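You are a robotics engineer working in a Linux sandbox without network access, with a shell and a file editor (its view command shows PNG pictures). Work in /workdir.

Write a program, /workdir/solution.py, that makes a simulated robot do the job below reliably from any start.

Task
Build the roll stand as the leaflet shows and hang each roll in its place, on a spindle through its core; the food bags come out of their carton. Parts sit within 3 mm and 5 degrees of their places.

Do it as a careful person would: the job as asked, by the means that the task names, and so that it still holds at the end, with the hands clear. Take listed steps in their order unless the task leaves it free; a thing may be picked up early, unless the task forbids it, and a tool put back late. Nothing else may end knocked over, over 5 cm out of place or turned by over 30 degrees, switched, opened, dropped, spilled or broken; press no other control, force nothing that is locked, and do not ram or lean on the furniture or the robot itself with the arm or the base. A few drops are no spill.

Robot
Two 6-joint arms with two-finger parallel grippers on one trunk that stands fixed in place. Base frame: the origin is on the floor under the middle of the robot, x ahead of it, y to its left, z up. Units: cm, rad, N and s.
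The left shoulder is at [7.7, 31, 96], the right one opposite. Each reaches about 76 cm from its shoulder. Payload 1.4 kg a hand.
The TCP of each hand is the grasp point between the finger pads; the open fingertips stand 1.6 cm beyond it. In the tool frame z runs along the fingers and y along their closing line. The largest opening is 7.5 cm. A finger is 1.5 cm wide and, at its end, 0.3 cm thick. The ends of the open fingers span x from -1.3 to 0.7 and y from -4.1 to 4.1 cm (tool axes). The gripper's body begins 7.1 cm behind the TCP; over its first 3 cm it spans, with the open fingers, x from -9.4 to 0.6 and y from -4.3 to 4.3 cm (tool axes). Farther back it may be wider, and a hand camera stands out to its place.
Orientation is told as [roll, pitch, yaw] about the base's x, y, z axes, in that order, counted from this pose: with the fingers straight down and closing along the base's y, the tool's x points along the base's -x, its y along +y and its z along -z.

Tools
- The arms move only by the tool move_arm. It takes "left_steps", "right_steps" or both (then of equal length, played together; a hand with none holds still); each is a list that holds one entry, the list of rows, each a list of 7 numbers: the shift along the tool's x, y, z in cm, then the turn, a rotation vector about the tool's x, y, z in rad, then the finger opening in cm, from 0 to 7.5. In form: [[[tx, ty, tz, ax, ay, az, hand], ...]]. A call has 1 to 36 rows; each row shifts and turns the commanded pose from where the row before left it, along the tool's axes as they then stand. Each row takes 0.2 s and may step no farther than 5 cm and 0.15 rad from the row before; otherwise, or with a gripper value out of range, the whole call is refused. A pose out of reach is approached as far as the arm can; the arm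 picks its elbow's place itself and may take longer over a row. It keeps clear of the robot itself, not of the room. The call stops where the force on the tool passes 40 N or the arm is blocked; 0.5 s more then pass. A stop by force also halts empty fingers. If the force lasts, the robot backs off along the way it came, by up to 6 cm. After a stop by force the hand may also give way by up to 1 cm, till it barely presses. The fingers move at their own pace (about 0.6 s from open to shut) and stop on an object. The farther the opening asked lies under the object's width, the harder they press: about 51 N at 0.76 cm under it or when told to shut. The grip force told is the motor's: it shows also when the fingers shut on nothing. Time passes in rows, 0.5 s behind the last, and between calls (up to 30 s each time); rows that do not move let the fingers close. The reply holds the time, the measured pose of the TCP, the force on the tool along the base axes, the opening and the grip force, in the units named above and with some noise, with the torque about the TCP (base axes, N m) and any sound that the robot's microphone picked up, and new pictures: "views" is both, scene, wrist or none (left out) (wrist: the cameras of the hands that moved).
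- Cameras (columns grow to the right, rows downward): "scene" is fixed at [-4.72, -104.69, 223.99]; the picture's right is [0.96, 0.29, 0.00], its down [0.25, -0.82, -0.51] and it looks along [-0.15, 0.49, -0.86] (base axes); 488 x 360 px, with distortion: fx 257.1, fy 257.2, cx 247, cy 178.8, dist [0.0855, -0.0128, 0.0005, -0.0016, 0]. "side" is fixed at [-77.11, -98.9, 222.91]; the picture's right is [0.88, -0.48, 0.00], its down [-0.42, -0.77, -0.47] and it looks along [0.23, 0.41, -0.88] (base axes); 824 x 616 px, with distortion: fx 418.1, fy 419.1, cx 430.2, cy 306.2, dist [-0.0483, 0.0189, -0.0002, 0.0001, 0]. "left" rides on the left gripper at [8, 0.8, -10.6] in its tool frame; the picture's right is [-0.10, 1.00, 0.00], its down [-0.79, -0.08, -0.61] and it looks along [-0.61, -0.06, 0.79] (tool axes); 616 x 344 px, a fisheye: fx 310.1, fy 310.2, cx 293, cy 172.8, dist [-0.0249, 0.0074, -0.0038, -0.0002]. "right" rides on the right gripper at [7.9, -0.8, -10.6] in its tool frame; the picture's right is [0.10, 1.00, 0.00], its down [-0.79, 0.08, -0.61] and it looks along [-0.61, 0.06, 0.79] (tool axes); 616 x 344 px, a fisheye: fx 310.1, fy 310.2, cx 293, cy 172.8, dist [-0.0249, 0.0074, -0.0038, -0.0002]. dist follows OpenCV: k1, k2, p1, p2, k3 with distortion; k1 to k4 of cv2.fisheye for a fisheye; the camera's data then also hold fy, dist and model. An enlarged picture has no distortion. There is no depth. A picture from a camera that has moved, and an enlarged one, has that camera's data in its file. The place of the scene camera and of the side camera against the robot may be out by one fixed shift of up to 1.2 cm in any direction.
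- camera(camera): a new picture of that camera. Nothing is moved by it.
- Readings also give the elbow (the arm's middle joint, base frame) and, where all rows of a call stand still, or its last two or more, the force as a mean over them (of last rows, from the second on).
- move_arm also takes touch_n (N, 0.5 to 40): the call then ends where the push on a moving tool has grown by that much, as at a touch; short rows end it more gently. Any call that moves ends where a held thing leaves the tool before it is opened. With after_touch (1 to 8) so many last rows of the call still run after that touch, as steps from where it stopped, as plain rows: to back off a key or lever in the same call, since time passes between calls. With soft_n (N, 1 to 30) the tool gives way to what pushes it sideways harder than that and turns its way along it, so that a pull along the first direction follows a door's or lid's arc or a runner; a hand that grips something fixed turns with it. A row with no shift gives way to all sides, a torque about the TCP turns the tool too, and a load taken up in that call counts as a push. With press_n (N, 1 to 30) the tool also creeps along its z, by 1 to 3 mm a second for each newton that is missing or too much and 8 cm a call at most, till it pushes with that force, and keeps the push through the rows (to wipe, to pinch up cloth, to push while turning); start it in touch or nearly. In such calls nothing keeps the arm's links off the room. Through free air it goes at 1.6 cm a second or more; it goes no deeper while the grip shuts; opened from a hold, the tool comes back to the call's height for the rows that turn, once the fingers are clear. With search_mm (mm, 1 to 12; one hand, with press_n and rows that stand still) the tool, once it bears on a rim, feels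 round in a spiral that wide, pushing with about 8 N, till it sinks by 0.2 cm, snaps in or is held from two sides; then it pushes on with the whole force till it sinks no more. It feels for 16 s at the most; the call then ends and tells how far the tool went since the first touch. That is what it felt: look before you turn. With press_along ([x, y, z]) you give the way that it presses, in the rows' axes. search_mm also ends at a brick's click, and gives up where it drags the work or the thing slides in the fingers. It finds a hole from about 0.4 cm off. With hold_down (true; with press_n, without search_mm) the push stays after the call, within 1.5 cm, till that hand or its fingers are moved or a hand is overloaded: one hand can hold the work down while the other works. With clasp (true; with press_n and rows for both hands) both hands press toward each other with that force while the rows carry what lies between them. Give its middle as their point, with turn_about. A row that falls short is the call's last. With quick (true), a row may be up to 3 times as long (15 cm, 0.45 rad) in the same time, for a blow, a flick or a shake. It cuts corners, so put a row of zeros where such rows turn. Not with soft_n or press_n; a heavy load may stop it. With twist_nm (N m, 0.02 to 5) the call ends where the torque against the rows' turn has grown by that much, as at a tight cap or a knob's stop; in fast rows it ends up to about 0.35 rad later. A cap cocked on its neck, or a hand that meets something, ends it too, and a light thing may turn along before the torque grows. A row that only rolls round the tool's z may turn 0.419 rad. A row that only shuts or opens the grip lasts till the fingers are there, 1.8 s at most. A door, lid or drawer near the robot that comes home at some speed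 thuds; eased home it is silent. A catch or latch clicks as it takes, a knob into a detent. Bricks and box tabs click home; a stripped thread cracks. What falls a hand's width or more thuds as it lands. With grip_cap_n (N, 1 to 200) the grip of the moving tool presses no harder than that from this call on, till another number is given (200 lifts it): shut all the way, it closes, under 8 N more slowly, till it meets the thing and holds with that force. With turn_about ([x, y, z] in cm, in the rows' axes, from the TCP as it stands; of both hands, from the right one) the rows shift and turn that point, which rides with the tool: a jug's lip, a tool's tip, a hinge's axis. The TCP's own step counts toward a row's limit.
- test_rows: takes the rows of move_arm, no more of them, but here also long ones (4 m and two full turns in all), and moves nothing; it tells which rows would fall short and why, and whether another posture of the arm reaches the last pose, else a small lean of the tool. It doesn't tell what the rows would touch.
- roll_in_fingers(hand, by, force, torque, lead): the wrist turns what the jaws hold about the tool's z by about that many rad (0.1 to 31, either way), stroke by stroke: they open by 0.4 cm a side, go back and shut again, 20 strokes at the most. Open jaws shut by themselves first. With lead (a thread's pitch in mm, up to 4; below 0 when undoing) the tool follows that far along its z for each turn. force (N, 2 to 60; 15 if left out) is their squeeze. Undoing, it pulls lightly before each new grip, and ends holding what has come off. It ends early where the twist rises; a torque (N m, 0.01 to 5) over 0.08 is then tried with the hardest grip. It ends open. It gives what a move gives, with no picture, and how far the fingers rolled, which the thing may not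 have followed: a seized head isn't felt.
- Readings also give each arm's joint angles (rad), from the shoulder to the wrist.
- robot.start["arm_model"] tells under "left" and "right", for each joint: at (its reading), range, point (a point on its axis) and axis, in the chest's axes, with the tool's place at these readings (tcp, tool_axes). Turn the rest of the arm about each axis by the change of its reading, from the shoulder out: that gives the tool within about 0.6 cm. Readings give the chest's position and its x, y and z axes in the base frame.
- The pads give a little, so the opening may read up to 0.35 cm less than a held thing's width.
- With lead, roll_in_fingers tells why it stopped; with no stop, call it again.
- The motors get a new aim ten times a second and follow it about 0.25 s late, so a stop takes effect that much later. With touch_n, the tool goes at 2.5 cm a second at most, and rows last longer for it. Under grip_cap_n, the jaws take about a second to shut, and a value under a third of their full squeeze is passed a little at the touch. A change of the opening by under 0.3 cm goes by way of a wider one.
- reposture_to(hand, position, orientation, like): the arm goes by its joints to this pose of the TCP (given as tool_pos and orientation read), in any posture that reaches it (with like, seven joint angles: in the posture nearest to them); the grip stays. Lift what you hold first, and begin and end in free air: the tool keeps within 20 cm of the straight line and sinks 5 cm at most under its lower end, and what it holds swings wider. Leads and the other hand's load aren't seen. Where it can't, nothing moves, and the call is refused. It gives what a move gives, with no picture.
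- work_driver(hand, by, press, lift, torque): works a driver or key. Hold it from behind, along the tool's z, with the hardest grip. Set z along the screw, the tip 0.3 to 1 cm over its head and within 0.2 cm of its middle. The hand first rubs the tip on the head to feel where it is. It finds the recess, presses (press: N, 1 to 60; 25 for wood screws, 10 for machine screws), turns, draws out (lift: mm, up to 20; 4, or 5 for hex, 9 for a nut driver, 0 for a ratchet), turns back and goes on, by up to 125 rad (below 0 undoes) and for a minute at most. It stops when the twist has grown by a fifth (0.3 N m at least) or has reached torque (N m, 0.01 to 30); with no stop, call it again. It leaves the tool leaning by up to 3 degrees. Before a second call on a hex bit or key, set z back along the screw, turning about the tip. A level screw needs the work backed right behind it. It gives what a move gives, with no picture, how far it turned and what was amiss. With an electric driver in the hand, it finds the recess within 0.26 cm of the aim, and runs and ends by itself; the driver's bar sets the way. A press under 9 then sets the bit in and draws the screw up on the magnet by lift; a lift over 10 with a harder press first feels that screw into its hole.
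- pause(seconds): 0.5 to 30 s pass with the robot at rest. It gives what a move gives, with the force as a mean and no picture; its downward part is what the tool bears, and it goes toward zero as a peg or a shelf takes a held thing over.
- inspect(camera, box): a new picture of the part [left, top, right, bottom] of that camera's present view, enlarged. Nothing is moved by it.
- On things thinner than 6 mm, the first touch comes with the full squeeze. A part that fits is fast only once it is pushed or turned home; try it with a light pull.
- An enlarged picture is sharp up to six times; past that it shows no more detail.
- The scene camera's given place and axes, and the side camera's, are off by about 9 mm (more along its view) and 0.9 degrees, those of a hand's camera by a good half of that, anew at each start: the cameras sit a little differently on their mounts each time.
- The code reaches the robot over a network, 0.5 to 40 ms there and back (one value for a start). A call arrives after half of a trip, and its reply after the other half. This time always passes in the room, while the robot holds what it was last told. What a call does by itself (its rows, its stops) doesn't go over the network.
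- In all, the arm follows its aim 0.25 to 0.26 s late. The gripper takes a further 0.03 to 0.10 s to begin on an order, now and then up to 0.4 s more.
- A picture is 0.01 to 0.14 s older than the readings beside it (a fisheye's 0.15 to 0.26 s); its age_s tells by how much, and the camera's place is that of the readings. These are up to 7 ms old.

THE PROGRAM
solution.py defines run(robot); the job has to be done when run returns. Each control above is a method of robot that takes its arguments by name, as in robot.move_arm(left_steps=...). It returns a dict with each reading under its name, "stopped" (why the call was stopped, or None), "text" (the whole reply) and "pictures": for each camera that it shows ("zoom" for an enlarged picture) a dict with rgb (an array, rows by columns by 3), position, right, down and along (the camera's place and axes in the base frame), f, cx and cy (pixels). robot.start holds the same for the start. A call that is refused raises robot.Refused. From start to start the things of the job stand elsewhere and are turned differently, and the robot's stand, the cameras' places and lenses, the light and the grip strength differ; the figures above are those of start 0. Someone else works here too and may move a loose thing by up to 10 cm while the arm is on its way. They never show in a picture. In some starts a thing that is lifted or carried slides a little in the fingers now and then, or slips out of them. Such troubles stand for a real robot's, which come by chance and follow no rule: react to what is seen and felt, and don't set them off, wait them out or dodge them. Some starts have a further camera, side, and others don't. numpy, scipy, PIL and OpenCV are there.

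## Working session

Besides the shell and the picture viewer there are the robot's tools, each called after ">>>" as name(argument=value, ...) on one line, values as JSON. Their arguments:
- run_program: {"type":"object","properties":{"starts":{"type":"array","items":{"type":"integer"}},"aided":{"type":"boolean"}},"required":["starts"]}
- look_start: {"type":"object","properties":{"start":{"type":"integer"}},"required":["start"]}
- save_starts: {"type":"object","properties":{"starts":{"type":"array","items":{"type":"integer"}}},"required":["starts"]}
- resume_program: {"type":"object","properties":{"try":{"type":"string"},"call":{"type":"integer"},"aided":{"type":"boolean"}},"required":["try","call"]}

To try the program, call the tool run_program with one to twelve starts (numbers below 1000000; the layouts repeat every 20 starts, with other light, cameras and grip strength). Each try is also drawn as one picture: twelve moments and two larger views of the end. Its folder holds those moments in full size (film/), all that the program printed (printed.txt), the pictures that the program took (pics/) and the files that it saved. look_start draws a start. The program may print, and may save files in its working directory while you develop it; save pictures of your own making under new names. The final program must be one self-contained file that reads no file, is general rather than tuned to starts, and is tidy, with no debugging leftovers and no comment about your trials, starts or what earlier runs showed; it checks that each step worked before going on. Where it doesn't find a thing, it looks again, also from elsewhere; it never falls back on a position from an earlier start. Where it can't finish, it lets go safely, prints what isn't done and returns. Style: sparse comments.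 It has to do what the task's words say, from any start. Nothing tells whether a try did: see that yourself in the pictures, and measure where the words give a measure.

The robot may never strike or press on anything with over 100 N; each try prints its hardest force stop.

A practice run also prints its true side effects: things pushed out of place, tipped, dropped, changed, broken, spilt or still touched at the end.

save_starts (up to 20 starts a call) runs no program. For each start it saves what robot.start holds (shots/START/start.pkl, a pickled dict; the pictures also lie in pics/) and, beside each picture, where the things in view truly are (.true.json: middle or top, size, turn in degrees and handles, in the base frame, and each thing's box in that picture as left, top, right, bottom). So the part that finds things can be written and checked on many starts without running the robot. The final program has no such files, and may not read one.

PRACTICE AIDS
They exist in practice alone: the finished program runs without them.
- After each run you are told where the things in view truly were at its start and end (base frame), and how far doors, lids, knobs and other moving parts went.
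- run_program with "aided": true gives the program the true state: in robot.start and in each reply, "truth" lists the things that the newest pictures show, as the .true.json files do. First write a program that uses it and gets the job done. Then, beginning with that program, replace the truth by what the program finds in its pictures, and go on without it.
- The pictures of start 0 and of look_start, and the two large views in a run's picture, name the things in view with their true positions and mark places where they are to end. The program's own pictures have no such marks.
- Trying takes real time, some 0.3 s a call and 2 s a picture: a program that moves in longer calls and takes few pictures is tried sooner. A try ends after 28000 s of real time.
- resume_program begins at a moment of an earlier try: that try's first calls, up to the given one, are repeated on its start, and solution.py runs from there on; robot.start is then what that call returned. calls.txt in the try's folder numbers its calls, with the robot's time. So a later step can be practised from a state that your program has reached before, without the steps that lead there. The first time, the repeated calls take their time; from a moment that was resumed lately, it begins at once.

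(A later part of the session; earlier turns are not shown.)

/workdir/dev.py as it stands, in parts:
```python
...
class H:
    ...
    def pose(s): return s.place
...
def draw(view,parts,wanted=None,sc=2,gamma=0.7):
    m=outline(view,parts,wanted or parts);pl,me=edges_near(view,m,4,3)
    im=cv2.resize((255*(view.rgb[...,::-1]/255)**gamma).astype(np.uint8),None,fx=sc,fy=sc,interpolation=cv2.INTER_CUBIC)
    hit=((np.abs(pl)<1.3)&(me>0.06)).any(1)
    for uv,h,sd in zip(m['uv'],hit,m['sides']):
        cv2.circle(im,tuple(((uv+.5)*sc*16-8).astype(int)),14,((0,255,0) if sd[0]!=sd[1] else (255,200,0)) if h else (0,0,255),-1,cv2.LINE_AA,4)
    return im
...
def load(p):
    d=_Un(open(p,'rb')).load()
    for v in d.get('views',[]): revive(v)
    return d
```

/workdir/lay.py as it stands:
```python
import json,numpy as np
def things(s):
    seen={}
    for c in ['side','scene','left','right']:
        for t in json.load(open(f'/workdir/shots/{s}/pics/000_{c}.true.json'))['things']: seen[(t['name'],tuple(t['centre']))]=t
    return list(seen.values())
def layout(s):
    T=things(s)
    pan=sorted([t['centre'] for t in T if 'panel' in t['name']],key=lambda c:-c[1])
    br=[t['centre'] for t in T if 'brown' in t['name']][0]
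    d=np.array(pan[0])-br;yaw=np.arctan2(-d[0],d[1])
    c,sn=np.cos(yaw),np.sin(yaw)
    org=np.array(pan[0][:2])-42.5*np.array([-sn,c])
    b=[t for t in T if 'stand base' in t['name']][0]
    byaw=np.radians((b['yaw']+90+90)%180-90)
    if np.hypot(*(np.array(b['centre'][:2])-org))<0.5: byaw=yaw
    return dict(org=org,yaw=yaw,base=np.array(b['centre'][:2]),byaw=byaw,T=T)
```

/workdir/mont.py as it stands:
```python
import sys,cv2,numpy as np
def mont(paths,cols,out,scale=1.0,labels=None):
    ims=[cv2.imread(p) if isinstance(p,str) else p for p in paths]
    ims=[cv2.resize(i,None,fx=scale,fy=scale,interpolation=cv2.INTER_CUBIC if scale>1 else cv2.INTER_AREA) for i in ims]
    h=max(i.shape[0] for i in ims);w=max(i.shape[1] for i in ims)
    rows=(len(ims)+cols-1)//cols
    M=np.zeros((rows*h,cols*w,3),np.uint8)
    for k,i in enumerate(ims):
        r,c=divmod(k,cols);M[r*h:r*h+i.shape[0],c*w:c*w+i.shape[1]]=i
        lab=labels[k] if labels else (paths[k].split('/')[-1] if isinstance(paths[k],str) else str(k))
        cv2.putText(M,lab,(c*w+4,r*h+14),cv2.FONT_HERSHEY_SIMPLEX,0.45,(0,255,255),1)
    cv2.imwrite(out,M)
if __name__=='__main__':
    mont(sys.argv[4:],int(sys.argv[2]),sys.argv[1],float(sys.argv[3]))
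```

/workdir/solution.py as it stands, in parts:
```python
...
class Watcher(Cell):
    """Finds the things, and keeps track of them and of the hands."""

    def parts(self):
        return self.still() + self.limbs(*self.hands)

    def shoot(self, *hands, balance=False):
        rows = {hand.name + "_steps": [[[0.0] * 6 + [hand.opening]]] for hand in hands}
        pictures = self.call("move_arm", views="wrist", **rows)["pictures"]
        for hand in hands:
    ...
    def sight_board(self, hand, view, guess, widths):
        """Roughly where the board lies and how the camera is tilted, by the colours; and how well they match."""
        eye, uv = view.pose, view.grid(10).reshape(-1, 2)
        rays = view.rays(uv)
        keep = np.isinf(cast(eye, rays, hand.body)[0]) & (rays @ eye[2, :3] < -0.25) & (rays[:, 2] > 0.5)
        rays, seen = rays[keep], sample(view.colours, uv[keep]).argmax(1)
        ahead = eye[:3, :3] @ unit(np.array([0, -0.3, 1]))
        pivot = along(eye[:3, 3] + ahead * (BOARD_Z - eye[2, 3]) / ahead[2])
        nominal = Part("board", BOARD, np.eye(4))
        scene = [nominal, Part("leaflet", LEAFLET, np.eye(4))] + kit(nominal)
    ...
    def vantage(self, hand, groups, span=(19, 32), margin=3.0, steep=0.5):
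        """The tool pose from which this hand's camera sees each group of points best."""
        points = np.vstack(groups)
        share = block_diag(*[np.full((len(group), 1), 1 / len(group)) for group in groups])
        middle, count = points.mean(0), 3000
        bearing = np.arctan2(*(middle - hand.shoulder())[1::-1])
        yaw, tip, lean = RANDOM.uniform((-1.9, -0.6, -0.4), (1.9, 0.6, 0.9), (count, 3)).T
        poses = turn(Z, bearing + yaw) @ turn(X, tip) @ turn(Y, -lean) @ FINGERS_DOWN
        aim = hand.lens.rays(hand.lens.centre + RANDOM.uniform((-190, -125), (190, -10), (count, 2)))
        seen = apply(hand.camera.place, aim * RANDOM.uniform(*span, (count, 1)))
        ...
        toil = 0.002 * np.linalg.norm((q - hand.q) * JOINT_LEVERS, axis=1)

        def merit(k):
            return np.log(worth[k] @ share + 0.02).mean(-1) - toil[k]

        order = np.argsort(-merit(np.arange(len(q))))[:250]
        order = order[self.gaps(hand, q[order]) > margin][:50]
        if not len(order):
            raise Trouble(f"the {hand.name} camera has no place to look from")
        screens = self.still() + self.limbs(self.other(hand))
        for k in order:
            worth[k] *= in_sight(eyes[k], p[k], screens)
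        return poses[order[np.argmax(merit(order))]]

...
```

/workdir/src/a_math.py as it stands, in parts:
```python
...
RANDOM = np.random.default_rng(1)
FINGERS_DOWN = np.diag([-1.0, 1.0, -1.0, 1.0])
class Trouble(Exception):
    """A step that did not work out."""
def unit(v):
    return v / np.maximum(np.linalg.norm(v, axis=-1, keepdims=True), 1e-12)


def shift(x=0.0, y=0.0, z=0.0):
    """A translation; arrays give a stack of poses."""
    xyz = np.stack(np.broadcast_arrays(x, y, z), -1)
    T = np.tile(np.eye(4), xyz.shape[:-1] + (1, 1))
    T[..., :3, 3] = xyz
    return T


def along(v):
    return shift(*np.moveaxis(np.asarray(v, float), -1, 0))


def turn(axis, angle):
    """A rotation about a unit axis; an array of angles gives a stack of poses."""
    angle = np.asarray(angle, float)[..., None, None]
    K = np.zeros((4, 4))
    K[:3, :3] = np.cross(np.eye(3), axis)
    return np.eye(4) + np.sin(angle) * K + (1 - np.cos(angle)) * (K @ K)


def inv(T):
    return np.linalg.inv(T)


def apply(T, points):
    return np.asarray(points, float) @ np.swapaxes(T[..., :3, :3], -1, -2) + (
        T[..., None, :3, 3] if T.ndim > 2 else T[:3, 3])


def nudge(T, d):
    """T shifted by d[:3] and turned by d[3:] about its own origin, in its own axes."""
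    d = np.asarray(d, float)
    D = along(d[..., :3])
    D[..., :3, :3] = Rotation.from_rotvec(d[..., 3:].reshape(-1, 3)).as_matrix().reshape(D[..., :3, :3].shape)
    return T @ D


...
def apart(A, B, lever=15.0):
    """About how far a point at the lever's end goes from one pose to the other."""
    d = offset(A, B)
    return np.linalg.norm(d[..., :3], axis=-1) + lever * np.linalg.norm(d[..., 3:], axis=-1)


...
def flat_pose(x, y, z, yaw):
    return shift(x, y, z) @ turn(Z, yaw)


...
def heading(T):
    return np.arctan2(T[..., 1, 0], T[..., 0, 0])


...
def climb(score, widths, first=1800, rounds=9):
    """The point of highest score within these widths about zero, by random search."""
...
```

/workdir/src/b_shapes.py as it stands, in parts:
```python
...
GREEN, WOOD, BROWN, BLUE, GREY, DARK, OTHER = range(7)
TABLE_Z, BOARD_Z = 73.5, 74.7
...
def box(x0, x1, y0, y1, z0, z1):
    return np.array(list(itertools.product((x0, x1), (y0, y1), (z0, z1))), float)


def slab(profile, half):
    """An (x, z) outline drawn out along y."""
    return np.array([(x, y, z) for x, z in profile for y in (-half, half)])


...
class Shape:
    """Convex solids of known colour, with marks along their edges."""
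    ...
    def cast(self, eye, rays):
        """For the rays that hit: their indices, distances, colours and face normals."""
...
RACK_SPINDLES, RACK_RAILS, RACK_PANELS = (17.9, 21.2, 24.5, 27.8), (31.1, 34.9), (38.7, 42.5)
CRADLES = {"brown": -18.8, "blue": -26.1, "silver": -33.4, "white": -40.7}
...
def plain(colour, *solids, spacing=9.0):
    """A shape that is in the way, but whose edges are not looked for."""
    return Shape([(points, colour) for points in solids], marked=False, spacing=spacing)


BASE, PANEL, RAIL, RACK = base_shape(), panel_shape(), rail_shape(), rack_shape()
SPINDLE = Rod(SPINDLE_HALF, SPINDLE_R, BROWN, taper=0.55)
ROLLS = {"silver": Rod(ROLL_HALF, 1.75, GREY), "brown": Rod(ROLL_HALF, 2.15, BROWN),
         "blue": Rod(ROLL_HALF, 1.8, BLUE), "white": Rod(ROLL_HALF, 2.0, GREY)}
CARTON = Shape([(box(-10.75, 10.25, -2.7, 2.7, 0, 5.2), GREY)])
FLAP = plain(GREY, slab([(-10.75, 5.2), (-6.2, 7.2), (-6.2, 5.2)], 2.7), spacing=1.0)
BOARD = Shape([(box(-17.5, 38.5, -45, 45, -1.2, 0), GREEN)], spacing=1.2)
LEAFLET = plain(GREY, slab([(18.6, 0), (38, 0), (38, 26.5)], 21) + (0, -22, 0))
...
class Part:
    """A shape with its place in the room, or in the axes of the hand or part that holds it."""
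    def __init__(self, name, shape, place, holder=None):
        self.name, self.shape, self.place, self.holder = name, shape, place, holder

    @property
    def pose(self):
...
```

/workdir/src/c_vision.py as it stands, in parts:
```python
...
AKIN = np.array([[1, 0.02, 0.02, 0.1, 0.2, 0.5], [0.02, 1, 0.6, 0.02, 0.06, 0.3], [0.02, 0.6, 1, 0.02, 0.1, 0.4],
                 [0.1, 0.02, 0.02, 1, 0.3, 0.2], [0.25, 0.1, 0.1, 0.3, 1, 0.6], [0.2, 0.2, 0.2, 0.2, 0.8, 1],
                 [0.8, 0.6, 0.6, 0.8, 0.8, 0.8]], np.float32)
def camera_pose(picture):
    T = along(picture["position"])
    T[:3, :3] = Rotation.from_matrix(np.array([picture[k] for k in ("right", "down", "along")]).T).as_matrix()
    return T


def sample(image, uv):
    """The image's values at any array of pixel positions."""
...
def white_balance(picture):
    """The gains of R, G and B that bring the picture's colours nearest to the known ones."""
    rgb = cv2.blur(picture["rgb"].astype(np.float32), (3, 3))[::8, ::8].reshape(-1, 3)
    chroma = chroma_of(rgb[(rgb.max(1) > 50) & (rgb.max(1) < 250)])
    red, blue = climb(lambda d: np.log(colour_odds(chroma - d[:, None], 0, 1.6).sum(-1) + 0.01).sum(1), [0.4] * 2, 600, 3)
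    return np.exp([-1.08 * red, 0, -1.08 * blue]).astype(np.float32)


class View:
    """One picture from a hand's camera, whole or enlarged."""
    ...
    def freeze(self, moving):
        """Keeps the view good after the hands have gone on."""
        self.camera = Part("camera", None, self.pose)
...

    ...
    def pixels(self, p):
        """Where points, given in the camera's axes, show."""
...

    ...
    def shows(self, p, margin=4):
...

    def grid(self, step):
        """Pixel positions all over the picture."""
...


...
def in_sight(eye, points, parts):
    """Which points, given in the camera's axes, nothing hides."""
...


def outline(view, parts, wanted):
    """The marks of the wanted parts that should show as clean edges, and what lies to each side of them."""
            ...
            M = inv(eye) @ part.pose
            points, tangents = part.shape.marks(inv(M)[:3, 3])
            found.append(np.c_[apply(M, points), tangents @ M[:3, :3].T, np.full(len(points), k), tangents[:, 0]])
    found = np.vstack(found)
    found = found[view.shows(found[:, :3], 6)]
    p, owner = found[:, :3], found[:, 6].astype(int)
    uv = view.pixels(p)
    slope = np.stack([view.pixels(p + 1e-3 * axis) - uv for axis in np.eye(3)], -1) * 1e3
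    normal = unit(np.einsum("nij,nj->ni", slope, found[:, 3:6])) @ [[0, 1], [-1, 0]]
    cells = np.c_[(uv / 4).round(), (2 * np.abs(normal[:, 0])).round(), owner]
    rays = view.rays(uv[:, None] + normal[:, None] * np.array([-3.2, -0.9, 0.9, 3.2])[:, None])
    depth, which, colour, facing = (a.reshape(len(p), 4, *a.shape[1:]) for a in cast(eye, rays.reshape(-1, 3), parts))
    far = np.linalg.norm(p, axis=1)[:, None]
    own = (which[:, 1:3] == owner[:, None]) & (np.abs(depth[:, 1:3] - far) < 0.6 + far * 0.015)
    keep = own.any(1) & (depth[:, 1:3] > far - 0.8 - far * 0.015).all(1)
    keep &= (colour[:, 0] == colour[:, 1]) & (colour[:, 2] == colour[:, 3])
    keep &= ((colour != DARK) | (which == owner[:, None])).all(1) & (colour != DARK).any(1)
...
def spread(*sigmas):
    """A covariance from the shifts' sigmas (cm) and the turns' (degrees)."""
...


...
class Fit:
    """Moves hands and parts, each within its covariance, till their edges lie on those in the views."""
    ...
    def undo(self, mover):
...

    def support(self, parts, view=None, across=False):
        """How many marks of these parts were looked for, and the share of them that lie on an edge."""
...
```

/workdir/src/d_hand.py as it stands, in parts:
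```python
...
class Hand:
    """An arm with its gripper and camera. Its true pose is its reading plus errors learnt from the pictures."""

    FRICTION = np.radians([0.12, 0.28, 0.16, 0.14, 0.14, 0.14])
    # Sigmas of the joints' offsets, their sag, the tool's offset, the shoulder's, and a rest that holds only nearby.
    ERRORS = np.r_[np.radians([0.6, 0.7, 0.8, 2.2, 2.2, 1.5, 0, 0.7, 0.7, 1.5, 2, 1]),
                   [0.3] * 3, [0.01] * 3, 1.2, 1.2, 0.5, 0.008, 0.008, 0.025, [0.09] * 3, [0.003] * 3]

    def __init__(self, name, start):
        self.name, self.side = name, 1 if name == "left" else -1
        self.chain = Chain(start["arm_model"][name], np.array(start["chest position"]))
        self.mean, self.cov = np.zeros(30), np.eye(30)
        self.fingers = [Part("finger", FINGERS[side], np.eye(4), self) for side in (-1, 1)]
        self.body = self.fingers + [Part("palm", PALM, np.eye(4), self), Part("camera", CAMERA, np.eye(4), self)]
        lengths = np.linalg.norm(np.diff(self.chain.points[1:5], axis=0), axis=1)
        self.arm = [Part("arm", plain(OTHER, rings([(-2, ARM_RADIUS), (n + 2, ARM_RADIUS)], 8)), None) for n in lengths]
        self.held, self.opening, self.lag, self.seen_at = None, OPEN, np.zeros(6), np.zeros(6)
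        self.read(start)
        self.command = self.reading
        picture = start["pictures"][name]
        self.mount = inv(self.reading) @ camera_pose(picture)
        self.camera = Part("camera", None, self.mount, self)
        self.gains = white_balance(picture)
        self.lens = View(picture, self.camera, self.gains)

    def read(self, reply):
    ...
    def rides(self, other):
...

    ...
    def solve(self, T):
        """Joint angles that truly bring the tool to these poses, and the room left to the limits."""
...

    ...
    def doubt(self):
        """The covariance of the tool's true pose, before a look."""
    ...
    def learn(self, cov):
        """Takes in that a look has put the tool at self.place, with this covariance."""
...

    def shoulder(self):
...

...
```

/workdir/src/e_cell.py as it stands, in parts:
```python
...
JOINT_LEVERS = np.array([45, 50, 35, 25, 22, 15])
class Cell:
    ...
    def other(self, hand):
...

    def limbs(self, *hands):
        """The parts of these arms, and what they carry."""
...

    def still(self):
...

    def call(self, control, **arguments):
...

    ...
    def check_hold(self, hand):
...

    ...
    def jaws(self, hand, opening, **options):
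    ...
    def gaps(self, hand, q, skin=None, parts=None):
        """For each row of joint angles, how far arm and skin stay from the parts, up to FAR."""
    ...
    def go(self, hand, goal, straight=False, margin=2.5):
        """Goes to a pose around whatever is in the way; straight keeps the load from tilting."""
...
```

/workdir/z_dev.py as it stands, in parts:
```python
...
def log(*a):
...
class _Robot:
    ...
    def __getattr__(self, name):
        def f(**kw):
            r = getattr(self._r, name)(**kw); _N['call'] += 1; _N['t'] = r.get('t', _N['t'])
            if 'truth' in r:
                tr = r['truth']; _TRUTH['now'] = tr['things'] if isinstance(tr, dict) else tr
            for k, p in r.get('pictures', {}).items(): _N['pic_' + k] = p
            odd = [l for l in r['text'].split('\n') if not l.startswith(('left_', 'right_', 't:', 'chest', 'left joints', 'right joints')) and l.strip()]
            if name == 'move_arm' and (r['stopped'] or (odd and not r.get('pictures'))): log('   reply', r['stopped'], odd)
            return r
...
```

```bash
cd /workdir && python3 - <<'E'
p='/workdir/src/d_hand.py';s=open(p).read()
s=s.replace('''        self.mount = inv(self.reading) @ camera_pose(picture)
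        self.camera = Part("camera", None, self.mount, self)
''','''        self.camera = Part("camera", None, inv(self.reading) @ camera_pose(picture), self)
''')
open(p,'w').write(s)
p='/workdir/src/b_shapes.py';s=open(p).read()
s=s.replace('''CARTON = Shape([(box(-10.75, 10.25, -2.7, 2.7, 0, 5.2), GREY)])
FLAP = plain(GREY, slab([(-10.75, 5.2), (-6.2, 7.2), (-6.2, 5.2)], 2.7), spacing=1.0)
''','''CARTON = Shape([(box(-10.75, 10.25, -2.7, 2.7, 0, 5.2), GREY),
                (slab([(-10.75, 5.2), (-6.2, 7.2), (-6.17, 7.13), (-10.6, 5.2)], 2.7), BLUE)])
''')
s=s.replace('''        self.name, self.shape, self.place, self.holder = name, shape, place, holder
''','''        self.name, self.shape, self.place, self.holder = name, shape, place, holder
        self.doubt = None
''')
open(p,'w').write(s)
E
cat > src/f_sight.py <<'E'


# ---------------------------------------------------------------- finding

# How unsure a part's pose is: when it has just been seen, when it may have been nudged, and when it has been found.
SEEN = spread(0.06, 0.06, 0.02, 0.05, 0.05, 0.2)
NUDGED = spread(0.35, 0.3, 0.06, 0.2, 0.2, 1.2)
FOUND = spread(0.9, 0.5, 0.06, 0.2, 0.2, 2.0)
ROLLING = spread(0, 0, 0.1, 0, 0.5, 0)
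GRIPPED = spread(0.35, 0.08, 0.35, 0.8, 2.5, 0.7)
CELL = 0.4
TABLE_X, TABLE_Y = np.arange(-26, 40, CELL), np.arange(-68, 61, CELL)


def racked(board):
    """The parts that the board's racks hold."""
    places = [("panel", PANEL, RACK_PANELS, 0.3), ("rail", RAIL, RACK_RAILS, 0.8), ("spindle", SPINDLE, RACK_SPINDLES, 1.8)]
    return [Part(name, shape, shift(0, y, z), board) for name, shape, ys, z in places for y in ys]


def laid_out(board):
    """The loose things at the places that the board has for them."""
    rolls = [Part(name, shape, shift(0, CRADLES[name], shape.radius), board) for name, shape in ROLLS.items()]
    return [Part("base", BASE, shift(), board), Part("carton", CARTON, shift(0.3, CRADLES["white"]), board)] + rolls[:3]


def loosened(part, cov):
    """A round part has no turn about its axis to find, but may lie a little higher or lower."""
    if not isinstance(part.shape, Rod):
        return cov
    return (cov + ROLLING) * np.outer([1, 1, 1, 0, 1, 1], [1, 1, 1, 0, 1, 1])


def paleness(part, views, parts):
    """How light the darker side of a part shows, against the green board."""
    ratios = [np.zeros(1)]
    for view in views:
        uv = view.grid(4).reshape(-1, 2)
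        uv = uv[part.shape.cast(*(lambda M: (M[:3, 3], view.rays(uv) @ M[:3, :3].T))(inv(part.pose) @ view.pose))[0]]
        uv = uv[cast(view.pose, view.rays(uv), [part] + parts + view.blockers)[1] == 0]
        green = view.rgb[view.colours[..., GREEN] > 0.7]
        if len(green) > 500:
            ratios.append(sample(view.rgb, uv)[:, 1] / np.percentile(green[:, 1], 70))
    return np.percentile(np.concatenate(ratios), 30)


class Watcher(Cell):
    """Finds the things, and keeps track of them and of the hands."""

    def parts(self):
        return self.still() + self.limbs(*self.hands)

    def named(self, name):
        return [thing for thing in self.things if thing.name == name]

    def shoot(self, *hands, balance=False):
        rows = {hand.name + "_steps": [[[0.0] * 6 + [hand.opening]]] for hand in hands}
        pictures = self.call("move_arm", views="wrist", **rows)["pictures"]
        for hand in hands:
            self.check_hold(hand)
            hand.gains = white_balance(pictures[hand.name]) if balance else hand.gains
        return [View(pictures[hand.name], hand.camera, hand.gains) for hand in hands]

    def look(self, hands, loose=(), views=None):
        """Fits the hands and the loose parts to new pictures; loose tells what is unsure beyond the usual."""
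        views = views or self.shoot(*hands)
        wanted, loose = [self.board] + self.things, dict(loose)
        shown = [thing for thing in self.things if thing.doubt is not None and any(
            view.shows(apply(inv(view.pose) @ thing.pose, thing.shape.skin)).any() for view in views)]
        doubts = {thing: loosened(thing, loose.get(thing, thing.doubt)) for thing in shown + list(loose)}
        fit = Fit(views, self.parts(), wanted, {**{hand: hand.doubt() for hand in hands}, **doubts})
        fit.good = True
        for hand, view in zip(hands, views):
            count, share = fit.support([part for part in self.still() if part in wanted], view)
            if count > 30 and share > 0.5:
                hand.learn(fit.doubt(hand))
            else:
                fit.good = False
        for thing in doubts:
            count, share = fit.support([part for part in self.things if part.rides(thing)])
            if share > 0.5 and count > 15 and (fit.good or thing in loose):
                thing.doubt = fit.doubt(thing) + SEEN
            elif thing not in loose:
                fit.undo(thing)
        return fit

    def vantage(self, hand, groups, span=(19, 32), margin=3.0, steep=0.5, unlike=()):
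        """The tool pose from which this hand's camera sees each group of points best."""
        points = np.vstack(groups)
        share = block_diag(*[np.full((len(group), 1), 1 / len(group)) for group in groups])
        middle, count = points.mean(0), 3000
        bearing = np.arctan2(*(middle - hand.shoulder())[1::-1])
        yaw, tip, lean = RANDOM.uniform((-1.9, -0.6, -0.4), (1.9, 0.6, 0.9), (count, 3)).T
        poses = turn(Z, bearing + yaw) @ turn(X, tip) @ turn(Y, -lean) @ FINGERS_DOWN
        aim = hand.lens.rays(hand.lens.centre + RANDOM.uniform((-190, -125), (190, -10), (count, 2)))
        seen = apply(hand.camera.place, aim * RANDOM.uniform(*span, (count, 1)))
        poses[:, :3, 3] = middle - np.einsum("nij,nj->ni", poses[:, :3, :3], seen)
        q, room = hand.solve(poses)
        keep = (room > 0.06) & (poses[:, 2, 3] > BOARD_Z + margin)
        poses, q = np.concatenate([hand.pose[None], poses[keep]]), np.vstack([hand.q, q[keep]])
        eyes = poses @ hand.camera.place
        p = apply(inv(eyes), points)
        worth = hand.lens.shows(p, 12) * np.minimum(1.0, span[0] / np.linalg.norm(p, axis=2))
        worth *= np.clip(unit(eyes[:, None, :3, 3] - points)[..., 2] / steep, 0, 1) ** 3
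        worth *= in_sight(hand.camera.pose, p.reshape(-1, 3), self.limbs(hand)).reshape(worth.shape)
        toil = 0.002 * np.linalg.norm((q - hand.q) * JOINT_LEVERS, axis=1)
        for view in unlike:
            toil += 0.6 * np.exp(-np.linalg.norm(eyes[:, :3, 3] - view.pose[:3, 3], axis=1) / 10)

        def merit(k):
            return np.log(worth[k] @ share + 0.02).mean(-1) - toil[k]

        order = np.argsort(-merit(np.arange(len(q))))[:250]
        order = order[self.gaps(hand, q[order]) > margin][:50]
        if not len(order):
            raise Trouble(f"the {hand.name} camera has no place to look from")
        screens = self.still() + self.limbs(self.other(hand))
        for k in order:
            worth[k] *= in_sight(eyes[k], p[k], screens)
        return poses[order[np.argmax(merit(order))]]

    def watch(self, hand, groups, **options):
        goal = self.vantage(hand, groups, **options)
        if apart(goal, hand.pose) > 0.1:
            self.go(hand, goal, straight=bool(hand.held))

    def patch(self, x0, x1, y0, y1):
        """Points over a part of the table, given in the board's axes."""
        x, y = grid(np.linspace(x0, x1, 5), np.linspace(y0, y1, 6))
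        return apply(self.board.pose, np.c_[x, y, np.full(len(x), 3.0)])

    def calibrate(self, hand, view):
        """Finds how the camera sits on its mount, from the outline of the fingers. Tells whether it did."""
        marks = outline(view, hand.body, hand.fingers)
        points = apply(inv(view.pose), marks["point"])
        out = 2.5 * marks["normal"] * marks["lit"][:, None]
        light = np.log(view.rgb.mean(-1) + 8)

        def contrast(d):
            uv = view.pixels(points - d[:, None])
            return np.tanh(sample(light, uv + out) - sample(light, uv - out)).mean(1)

        hand.camera.place = hand.camera.place @ along(climb(contrast, [1.8] * 3))
        uv = outline(view, hand.body, hand.fingers)["uv"]
        (left, top), (right, bottom) = np.clip([uv.min(0) - 12, uv.max(0) + 12], 0, view.size).astype(int).tolist()
        views = [view]
        for side in ([left, top, (left + right) // 2, bottom], [(left + right) // 2, top, right, bottom]):
            zoom = self.robot.inspect(camera=hand.name, box=side)["pictures"]["zoom"]
            views.append(View(zoom, hand.camera, hand.gains))
        fit = Fit(views, hand.body, hand.fingers, {hand.camera: spread(0.15, 0.15, 0.3, 0.1, 0.1, 0.4)})
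        return fit.support(hand.fingers)[1] > 0.65

    def sight_board(self, hand, view, guess, widths):
        """Roughly where the board lies and how the camera is tilted, by the colours; and how well they match."""
        eye, uv = view.pose, view.grid(9).reshape(-1, 2)
        rays = view.rays(uv)
        keep = np.isinf(cast(eye, rays, self.limbs(*self.hands))[0]) & (rays @ eye[2, :3] < -0.25) & (rays[:, 2] > 0.5)
        rays, seen = rays[keep], sample(view.colours, uv[keep]).argmax(1)
        ahead = eye[:3, :3] @ unit(np.array([0, -0.3, 1]))
        pivot = along(eye[:3, 3] + ahead * (BOARD_Z - eye[2, 3]) / ahead[2])
        nominal = Part("board", BOARD, shift())
        fixed = [nominal, Part("leaflet", LEAFLET, shift())] + racked(nominal)
        spots = np.column_stack(grid(np.arange(-30, 50, 0.8), np.arange(-80, 80, 0.8), 0.0))

        def chances(source, scene):
            colour = cast(along(source), unit(spots - source), scene)[2].reshape(100, 200)
            return (AKIN / AKIN.sum(1, keepdims=True))[np.where(colour == OTHER, GREY, colour)]

        def score(d):
            camera = inv(nudge(pivot, d) @ inv(pivot) @ guess) @ eye
            slant = rays @ np.swapaxes(camera[:, :3, :3], 1, 2)
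            ground = camera[:, None, :2, 3] - slant[..., :2] / slant[..., 2:] * camera[:, None, 2:3, 3]
            cell = np.clip(((ground - spots[0, :2]) / 0.8).round(), 0, (99, 199)).astype(int)
            return odds[cell[..., 0], cell[..., 1], seen].mean(1)

        for blur, widths in ((2.5, [*widths[:2], 0.1, 0.01, 0.01, widths[2]]), (1.2, [4, 4, 2.5, 0.1, 0.1, 0.1]),
                             (0.7, [2, 2, 1.5, 0.05, 0.05, 0.05])):
            bare, full = (chances((inv(guess) @ eye)[:3, 3], scene) for scene in (fixed, fixed + laid_out(nominal)))
            loose = cv2.GaussianBlur(np.maximum(full - bare, 0), (0, 0), 4)
            chance = cv2.GaussianBlur(bare, (0, 0), blur) * (1 - loose.sum(-1, keepdims=True)) + loose
            odds = np.log(chance + 0.02)
            best = climb(score, widths)
            merit, guess = score(best[None])[0], nudge(pivot, best) @ inv(pivot) @ guess
        level = nudge(along(eye[:3, 3]), np.r_[0, 0, 0, np.cross(guess[:3, 2], Z)]) @ along(-eye[:3, 3])
        board = flat_pose(*(level @ guess)[:2, 3], BOARD_Z, heading(level @ guess))
        return board, board @ inv(guess) @ eye, merit

    def take_bearings(self, hand, first):
        """Calibrates a camera and ties its hand to the board. The first hand also fixes the board's place."""
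        self.jaws(hand, 6.0)
        tried, calibrated = [], False
        for _ in range(5):
            strip = [self.patch(-17, 14, y, y + 30) for y in (-45, -15, 15)]
            self.watch(hand, strip, span=(36, 48), margin=7.0, steep=0.7, unlike=tried)
            view, = self.shoot(hand, balance=True)
            calibrated = calibrated or self.calibrate(hand, view)
            board, eye, _ = self.sight_board(hand, view, self.board.pose, (6, 6, 0.12))
            self.board.place = board if first else self.board.place
            before, prior = (hand.mean, hand.cov), hand.doubt()
            hand.place = self.board.pose @ inv(board) @ eye @ inv(hand.camera.place)
            hand.learn(0.25 * prior)
            fit = self.look([hand], views=[view])
            tried.append(view.freeze(self.limbs(*self.hands)))
            if calibrated and fit.good and fit.support([self.board] + self.things)[1] > 0.65:
                return view
            hand.mean, hand.cov = before
        raise Trouble(f"the {hand.name} camera does not find the board")

    def traces(self, views, height):
        """From above, what the known things leave unexplained: colours, and edges as doubled angles."""
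        x, y = grid(TABLE_X, TABLE_Y)
        spots = apply(self.board.pose, np.c_[x, y, self.ground(x, y) + height])
        total, weights = 0, 0.01
        for view in views:
            uv = view.grid(3)
            screens = [part for part in self.still() if part.name not in ("board", "table")] + view.blockers
            free = np.isinf(cast(view.pose, view.rays(uv).reshape(-1, 3), screens)[0]).reshape(uv.shape[:2])
            p = apply(inv(view.pose), spots).reshape(len(TABLE_X), -1, 3)
            uv, far = view.pixels(p), np.linalg.norm(p, axis=-1)
            weight = view.shows(p) * sample(cv2.erode(np.float32(free), np.ones((3, 3))), (uv - 1) / 3)
            weight = (weight * ((view.pose[2, 3] - BOARD_Z - height) * 35 / far ** 2) ** 4)[..., None]
            a, b = np.gradient(np.log(sample(view.rgb, uv) + 20), axis=(0, 1))
            edges = np.stack([(a * a - b * b).sum(-1), 2 * (a * b).sum(-1)], -1)
            edges /= (a * a + b * b).sum(-1, keepdims=True) + 0.004
            total, weights = total + weight * np.dstack([edges, sample(view.colours, uv)]), weights + weight
        return np.float32(total / weights), np.float32(0.01 / weights[..., 0])

    @staticmethod
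    def ground(x, y):
        """The height of the board or the table, in the board's axes."""
        return np.where((x > BOARD.low[0]) & (abs(y) < BOARD.high[1]), 0, TABLE_Z - BOARD_Z)

    def likely_places(self, views, shape, count):
        """Poses in the board's axes at which something of this shape's size and colour seems to lie."""
        (length, width, height), middle = (shape.high - shape.low) / 2, (shape.high + shape.low) / 2
        traces, unseen = self.traces(views, height)
        colour = traces[..., 2:] @ AKIN[np.unique(shape.colours)].max(0) + 0.4 * unseen
        reach = int(np.hypot(length + 2, width + 2) / CELL)
        x, y = np.mgrid[-reach:reach + 1, -reach:reach + 1] * CELL
        angles, scores = np.arange(48) * np.pi / 48, []
        for angle in angles:
            u, v = x * np.cos(angle) + y * np.sin(angle), y * np.cos(angle) - x * np.sin(angle)
            lengthwise = -traces[..., 0] * np.cos(2 * angle, dtype="f") - traces[..., 1] * np.sin(2 * angle, dtype="f")

            def mean(image, mask):
                return cv2.filter2D(image, -1, np.float32(mask / mask.sum()), borderType=cv2.BORDER_CONSTANT)

            sides = [mean(lengthwise, (abs(u) < length) & (abs(v - s * (width + 0.1)) < 0.4)) for s in (-1, 1)]
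            ends = mean(-lengthwise, (abs(abs(u) - length) < 0.5) & (abs(v) < width))
            inside = mean(colour, (abs(u) < length) & (abs(v) < 0.85 * width))
            out = np.maximum((abs(u) - length) / 2, abs(v) - width - 0.2)
            scores.append(inside * (np.minimum(*sides) + 0.4 * ends + inside - mean(colour, (out > 0.2) & (out < 1))))
        scores, places = np.array(scores), []
        for _ in range(count):
            k, i, j = np.unravel_index(scores.argmax(), scores.shape)
            scores[np.arange(k - 3, k + 4) % 48, max(i - 5, 0):i + 6, max(j - 5, 0):j + 6] = -9
            floor = self.ground(TABLE_X[i], TABLE_Y[j]) + height
            for flip in (0, np.pi)[:1 + (shape is CARTON)]:
                places.append(flat_pose(TABLE_X[i], TABLE_Y[j], floor, angles[k] + flip) @ along(-middle))
        return places

    def try_place(self, part, views, doubt):
        """Fits a part that is not among the known things; tells how well it shows there, up to about 1."""
        points = apply(part.pose, part.shape.skin)
        views = [view for view in views if view.shows(apply(inv(view.pose), points)).mean() > 0.15]
        views = sorted(views, key=lambda view: np.linalg.norm(view.pose[:3, 3] - part.pose[:3, 3]))[:3]
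        if not views:
            return 0.0
        doubts = {part: loosened(part, doubt), **{view.camera: spread(*[0.05] * 3, *[0.1] * 3) for view in views}}
        fit = Fit(views, self.still() + [part], [part], doubts)
        for view in views:
            fit.undo(view.camera)
        (count, share), (ends, end_share) = fit.support([part]), fit.support([part], across=True)
        part.doubt = fit.doubt(part) + 4 * SEEN
        merit = 0.7 * share * min(1, count / 30) + 0.3 * end_share * min(1, ends / 8)
        if part.name in ("white", "silver"):
            white = np.clip((paleness(part, views, self.still()) - 0.9) / 0.35, 0, 1)
            merit *= 0.5 + 0.5 * (white if part.name == "white" else 1 - white)
        return merit

    def detect(self, name, shape, views, guesses=()):
        """Looks for a thing in these views, first at the guessed places. If it is there, it is added to the things."""
        best, found = 0.62, None
        for places in (lambda: guesses, lambda: self.likely_places(views, shape, 5)):
            for place in places():
                part = Part(name, shape, place, self.board)
                merit = self.try_place(part, views, FOUND)
                if merit > best:
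                    best, found = merit, part
            if best > 0.85:
                break
        if found:
            self.things.append(found)
        return found
E
cat > t_det.py <<'E'
from dev import *
import sys
ims=[]
_tp=Watcher.try_place
def tp(self,part,views,doubt):
    m=_tp(self,part,views,doubt);part.m=m;T.append(f"({part.place[0,3]:.1f},{part.place[1,3]:.1f},{np.degrees(heading(part.place)):.0f}):{m:.2f}"+(f"p{paleness(part,views,self.still()):.2f}" if part.name in('white','silver') else ''));return m
Watcher.try_place=tp
for s in map(int,sys.argv[1:]):
    d=load(f'runs/012_start{s}/survey.pkl');c=d['cell'];V=d['views'][:3]
    c.things=racked(c.board)
    for name,shape in [('base',BASE),('carton',CARTON)]+[(k,ROLLS[k]) for k in('brown','blue','white','silver')]:
        t=time.time();T=[];g=[c.named('carton')[0].place@shift(-5.7,0,2.25)] if name=='white' and c.named('carton') else []
        p=c.detect(name,shape,V,g);print(s,name,f'{time.time()-t:.1f}s',*T)
    ims+=[draw(v,c.still()+v.blockers,[t for t in c.things],1.2) for v in V[1:]]
mont(ims,2,'v/a.png')
E
python3 t_det.py 16 19 10 17 15
```

```text
16 base 2.0s (-0.0,0.0,0):0.98 (-0.0,0.0,0):0.98 (-0.0,0.0,0):0.98 (-0.0,0.0,0):0.98 (-0.0,0.1,180):0.98
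16 carton 2.8s (0.2,-40.7,0):0.79 (0.1,-40.7,-180):0.60 (-4.6,-40.7,0):0.36 (-5.0,-40.7,-180):0.50 (0.2,-40.7,0):0.79 (0.1,-40.7,180):0.59 (-7.3,-40.7,0):0.35 (-7.8,-40.7,-180):0.45 (5.2,-40.7,-0):0.40 (4.4,-40.7,-180):0.39
16 brown 1.6s (-0.0,-18.8,-0):1.00 (-0.0,-18.8,-0):1.00 (-0.0,-18.8,-0):1.00 (-4.3,-18.8,-0):0.40 (4.7,-18.8,-0):0.42
16 blue 1.5s (-3.0,-31.0,164):0.90 (-3.0,-31.0,164):0.90 (-3.0,-31.0,164):0.90 (-9.7,-29.1,165):0.37 (-2.7,-29.0,-1):0.43
16 white 0.2s (-5.5,-40.7,0):0.93p1.47
16 silver 2.1s (-19.1,-9.2,90):0.76p0.73 (-4.3,-51.6,171):0.94p0.75 (-4.7,-47.6,174):0.42p0.88 (-9.1,-47.2,175):0.44p0.93 (-19.1,-11.3,90):0.71p0.72
19 base 2.9s (-0.1,-0.0,0):0.96 (-0.1,0.0,0):0.96 (-0.1,-0.1,0):0.97 (-0.1,-0.0,0):0.96 (-1.9,1.8,90):0.60
19 carton 2.1s (-15.7,-41.6,93):0.40 (-15.7,-42.1,-87):0.48 (0.3,-40.7,-0):0.91 (-0.2,-40.7,-180):0.71 (5.9,-40.7,-0):0.51 (5.3,-40.7,-180):0.41 (1.3,-25.6,1):0.15 (-1.4,-25.6,180):0.13 (-15.7,-42.8,93):0.36 (-15.7,-43.3,-87):0.42
19 brown 1.7s (-0.0,-18.8,0):1.00 (-2.6,-18.8,0):0.53 (-0.0,-18.8,0):1.00 (-4.9,-18.8,0):0.39 (-0.2,-19.6,168):0.22
19 blue 1.6s (-0.0,-26.1,0):0.98 (-0.0,-26.1,0):0.98 (0.0,-26.1,0):1.00 (-4.4,-26.1,0):0.39 (5.2,-26.1,0):0.46
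19 white 1.7s (-6.2,-40.5,-0):0.09p1.03 (-14.7,-41.3,94):0.99p1.88 (-1.7,-47.5,-0):0.45p0.87 (-2.3,-47.5,-0):0.41p0.88 (-14.7,-41.5,93):0.98p1.88 (-14.7,-41.3,94):0.99p1.88
19 silver 1.8s (-1.8,-47.2,0):0.87p0.88 (-3.4,-47.2,0):0.79p0.88 (-19.1,-21.6,90):0.82p0.25 (-19.1,-14.5,90):0.81p0.22 (-19.1,-10.4,90):0.85p0.23
10 base 2.3s (-0.0,0.0,-0):0.90 (-0.0,-0.0,-0):0.90 (0.0,0.1,-0):0.90 (-0.0,0.0,-0):0.89 (-0.0,0.0,180):0.90
10 carton 2.4s (0.3,-40.7,-0):0.83 (-0.1,-40.7,180):0.55 (0.3,-40.7,-0):0.83 (0.1,-40.7,180):0.57 (0.9,-33.7,-0):0.21 (0.4,-33.6,179):0.23 (-15.8,-39.9,90):0.38 (-15.8,-39.6,-90):0.34 (4.8,-40.7,-0):0.35 (4.4,-40.7,180):0.30
10 brown 1.7s (-0.0,-18.8,-0):0.92 (-0.0,-18.8,-0):0.92 (-0.0,-18.8,-0):0.92 (-4.6,-18.8,-0):0.35 (-0.1,-17.7,12):0.35
10 blue 1.6s (-0.1,-33.4,-0):0.78 (4.5,-26.7,9):0.86 (-0.0,-33.4,-0):0.79 (-2.3,-33.4,-0):0.32 (4.5,-26.7,9):0.86
10 white 1.8s (-6.3,-40.6,-1):0.08p1.02 (-14.9,-39.6,88):0.99p1.93 (-0.0,-33.3,0):0.35p0.78 (-14.9,-39.5,88):0.99p1.93 (-19.3,-13.5,90):0.37p0.64 (-14.9,-39.5,88):0.99p1.93
10 silver 1.8s (-0.1,-33.4,-0):0.88p0.84 (-19.1,-13.3,90):0.78p0.67 (-19.1,-17.5,90):0.71p0.72 (-19.1,-16.0,90):0.76p0.70 (-19.1,-10.6,90):0.77p0.65
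17 base 1.6s (-0.0,0.1,0):0.95 (-0.0,-2.1,-0):0.40 (-0.1,0.1,-180):0.93 (-0.0,0.0,0):0.95 (-0.1,0.2,81):0.17
17 carton 2.1s (0.2,-40.7,-0):0.91 (-0.3,-40.7,180):0.75 (0.2,-40.7,-0):0.90 (-0.2,-40.7,180):0.74 (0.2,-40.7,-0):0.90 (-0.3,-40.7,180):0.74 (-3.9,-40.7,-0):0.29 (-4.8,-40.7,180):0.33 (5.9,-40.7,0):0.40 (5.4,-40.7,180):0.30
17 brown 1.4s (-0.0,-18.8,0):0.96 (-0.0,-18.8,0):0.96 (-0.0,-18.8,0):0.96 (4.9,-18.8,-0):0.41 (-3.9,-18.8,0):0.33
17 blue 1.5s (6.4,-26.5,-0):0.91 (8.7,-26.5,-0):0.55 (6.4,-26.5,-0):0.95 (11.3,-26.5,0):0.53 (2.0,-26.5,-0):0.50
17 white 2.0s (-5.6,-40.8,0):0.00p0.98 (-8.0,-33.1,6):0.21p0.69 (-13.1,-33.4,5):0.19p0.65 (0.9,-47.6,2):0.77p1.29 (-15.9,-33.9,10):0.18p0.59 (1.6,-66.0,-1):0.15p0.83
17 silver 2.0s (-8.2,-33.4,6):0.59p0.72 (-12.7,-33.8,6):0.55p0.68 (-17.4,-34.5,7):0.41p0.62 (-6.5,-33.2,7):0.82p0.70 (1.9,-66.4,2):0.29p0.83
15 base 2.0s (-3.7,0.9,91):0.99 (-3.7,1.0,91):0.95 (-3.5,-6.2,91):0.45 (-3.7,1.0,91):0.95 (-7.1,1.3,87):0.18
15 carton 2.9s (0.2,-40.7,-0):0.73 (0.2,-40.7,-180):0.56 (5.7,-40.7,0):0.36 (5.2,-40.7,-180):0.27 (-1.0,-32.8,-0):0.18 (0.6,-33.1,-176):0.13 (0.2,-40.7,-180):0.58 (0.2,-40.7,-0):0.73 (-5.1,-40.7,180):0.45 (-2.7,-40.7,0):0.28
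15 brown 1.9s (-0.0,-18.8,-0):1.00 (-0.0,-18.8,-0):1.00 (-0.0,-18.8,-0):1.00 (-4.2,-18.8,-0):0.38 (4.8,-18.8,-0):0.41
15 blue 1.8s (-0.0,-26.1,0):0.96 (-0.0,-26.1,0):0.96 (-0.0,-26.1,0):0.96 (3.8,-26.1,0):0.43 (7.9,-26.1,0):0.53
15 white 0.2s (-5.5,-40.6,0):1.00p1.76
15 silver 2.1s (-18.8,-4.7,88):0.57p1.01 (-0.0,-33.4,0):0.85p0.80 (-18.9,-7.2,88):0.69p0.73 (-18.9,-9.2,88):0.65p0.67 (-19.0,-11.1,89):0.70p0.65
```

```bash
cd /workdir && python3 - <<'E'
from dev import *
ims=[]
for s,place in((19,flat_pose(-.6,-48.1,.55,np.radians(-5))),(16,flat_pose(-4.3,-51.6,.55,np.radians(-9)))):
    d=load(f'runs/012_start{s}/survey.pkl');c=d['cell']
    c.things=[laid_out(c.board)[1],Part('silver',ROLLS['silver'],place,c.board)]
    for v in d['views'][1:3]: ims.append(draw(v,c.still()+v.blockers,c.things+[c.board],1.3))
d=load(f'runs/012_start17/survey.pkl');c=d['cell'];c.things=[laid_out(c.board)[1],Part('white',ROLLS['white'],flat_pose(1,-47.9,.8,np.radians(5)),c.board)]
for v in d['views'][1:3]: ims.append(draw(v,c.still()+v.blockers,c.things+[c.board],1.3))
mont(ims,2,'v/a.png')
E
```

```text
(no output)
```

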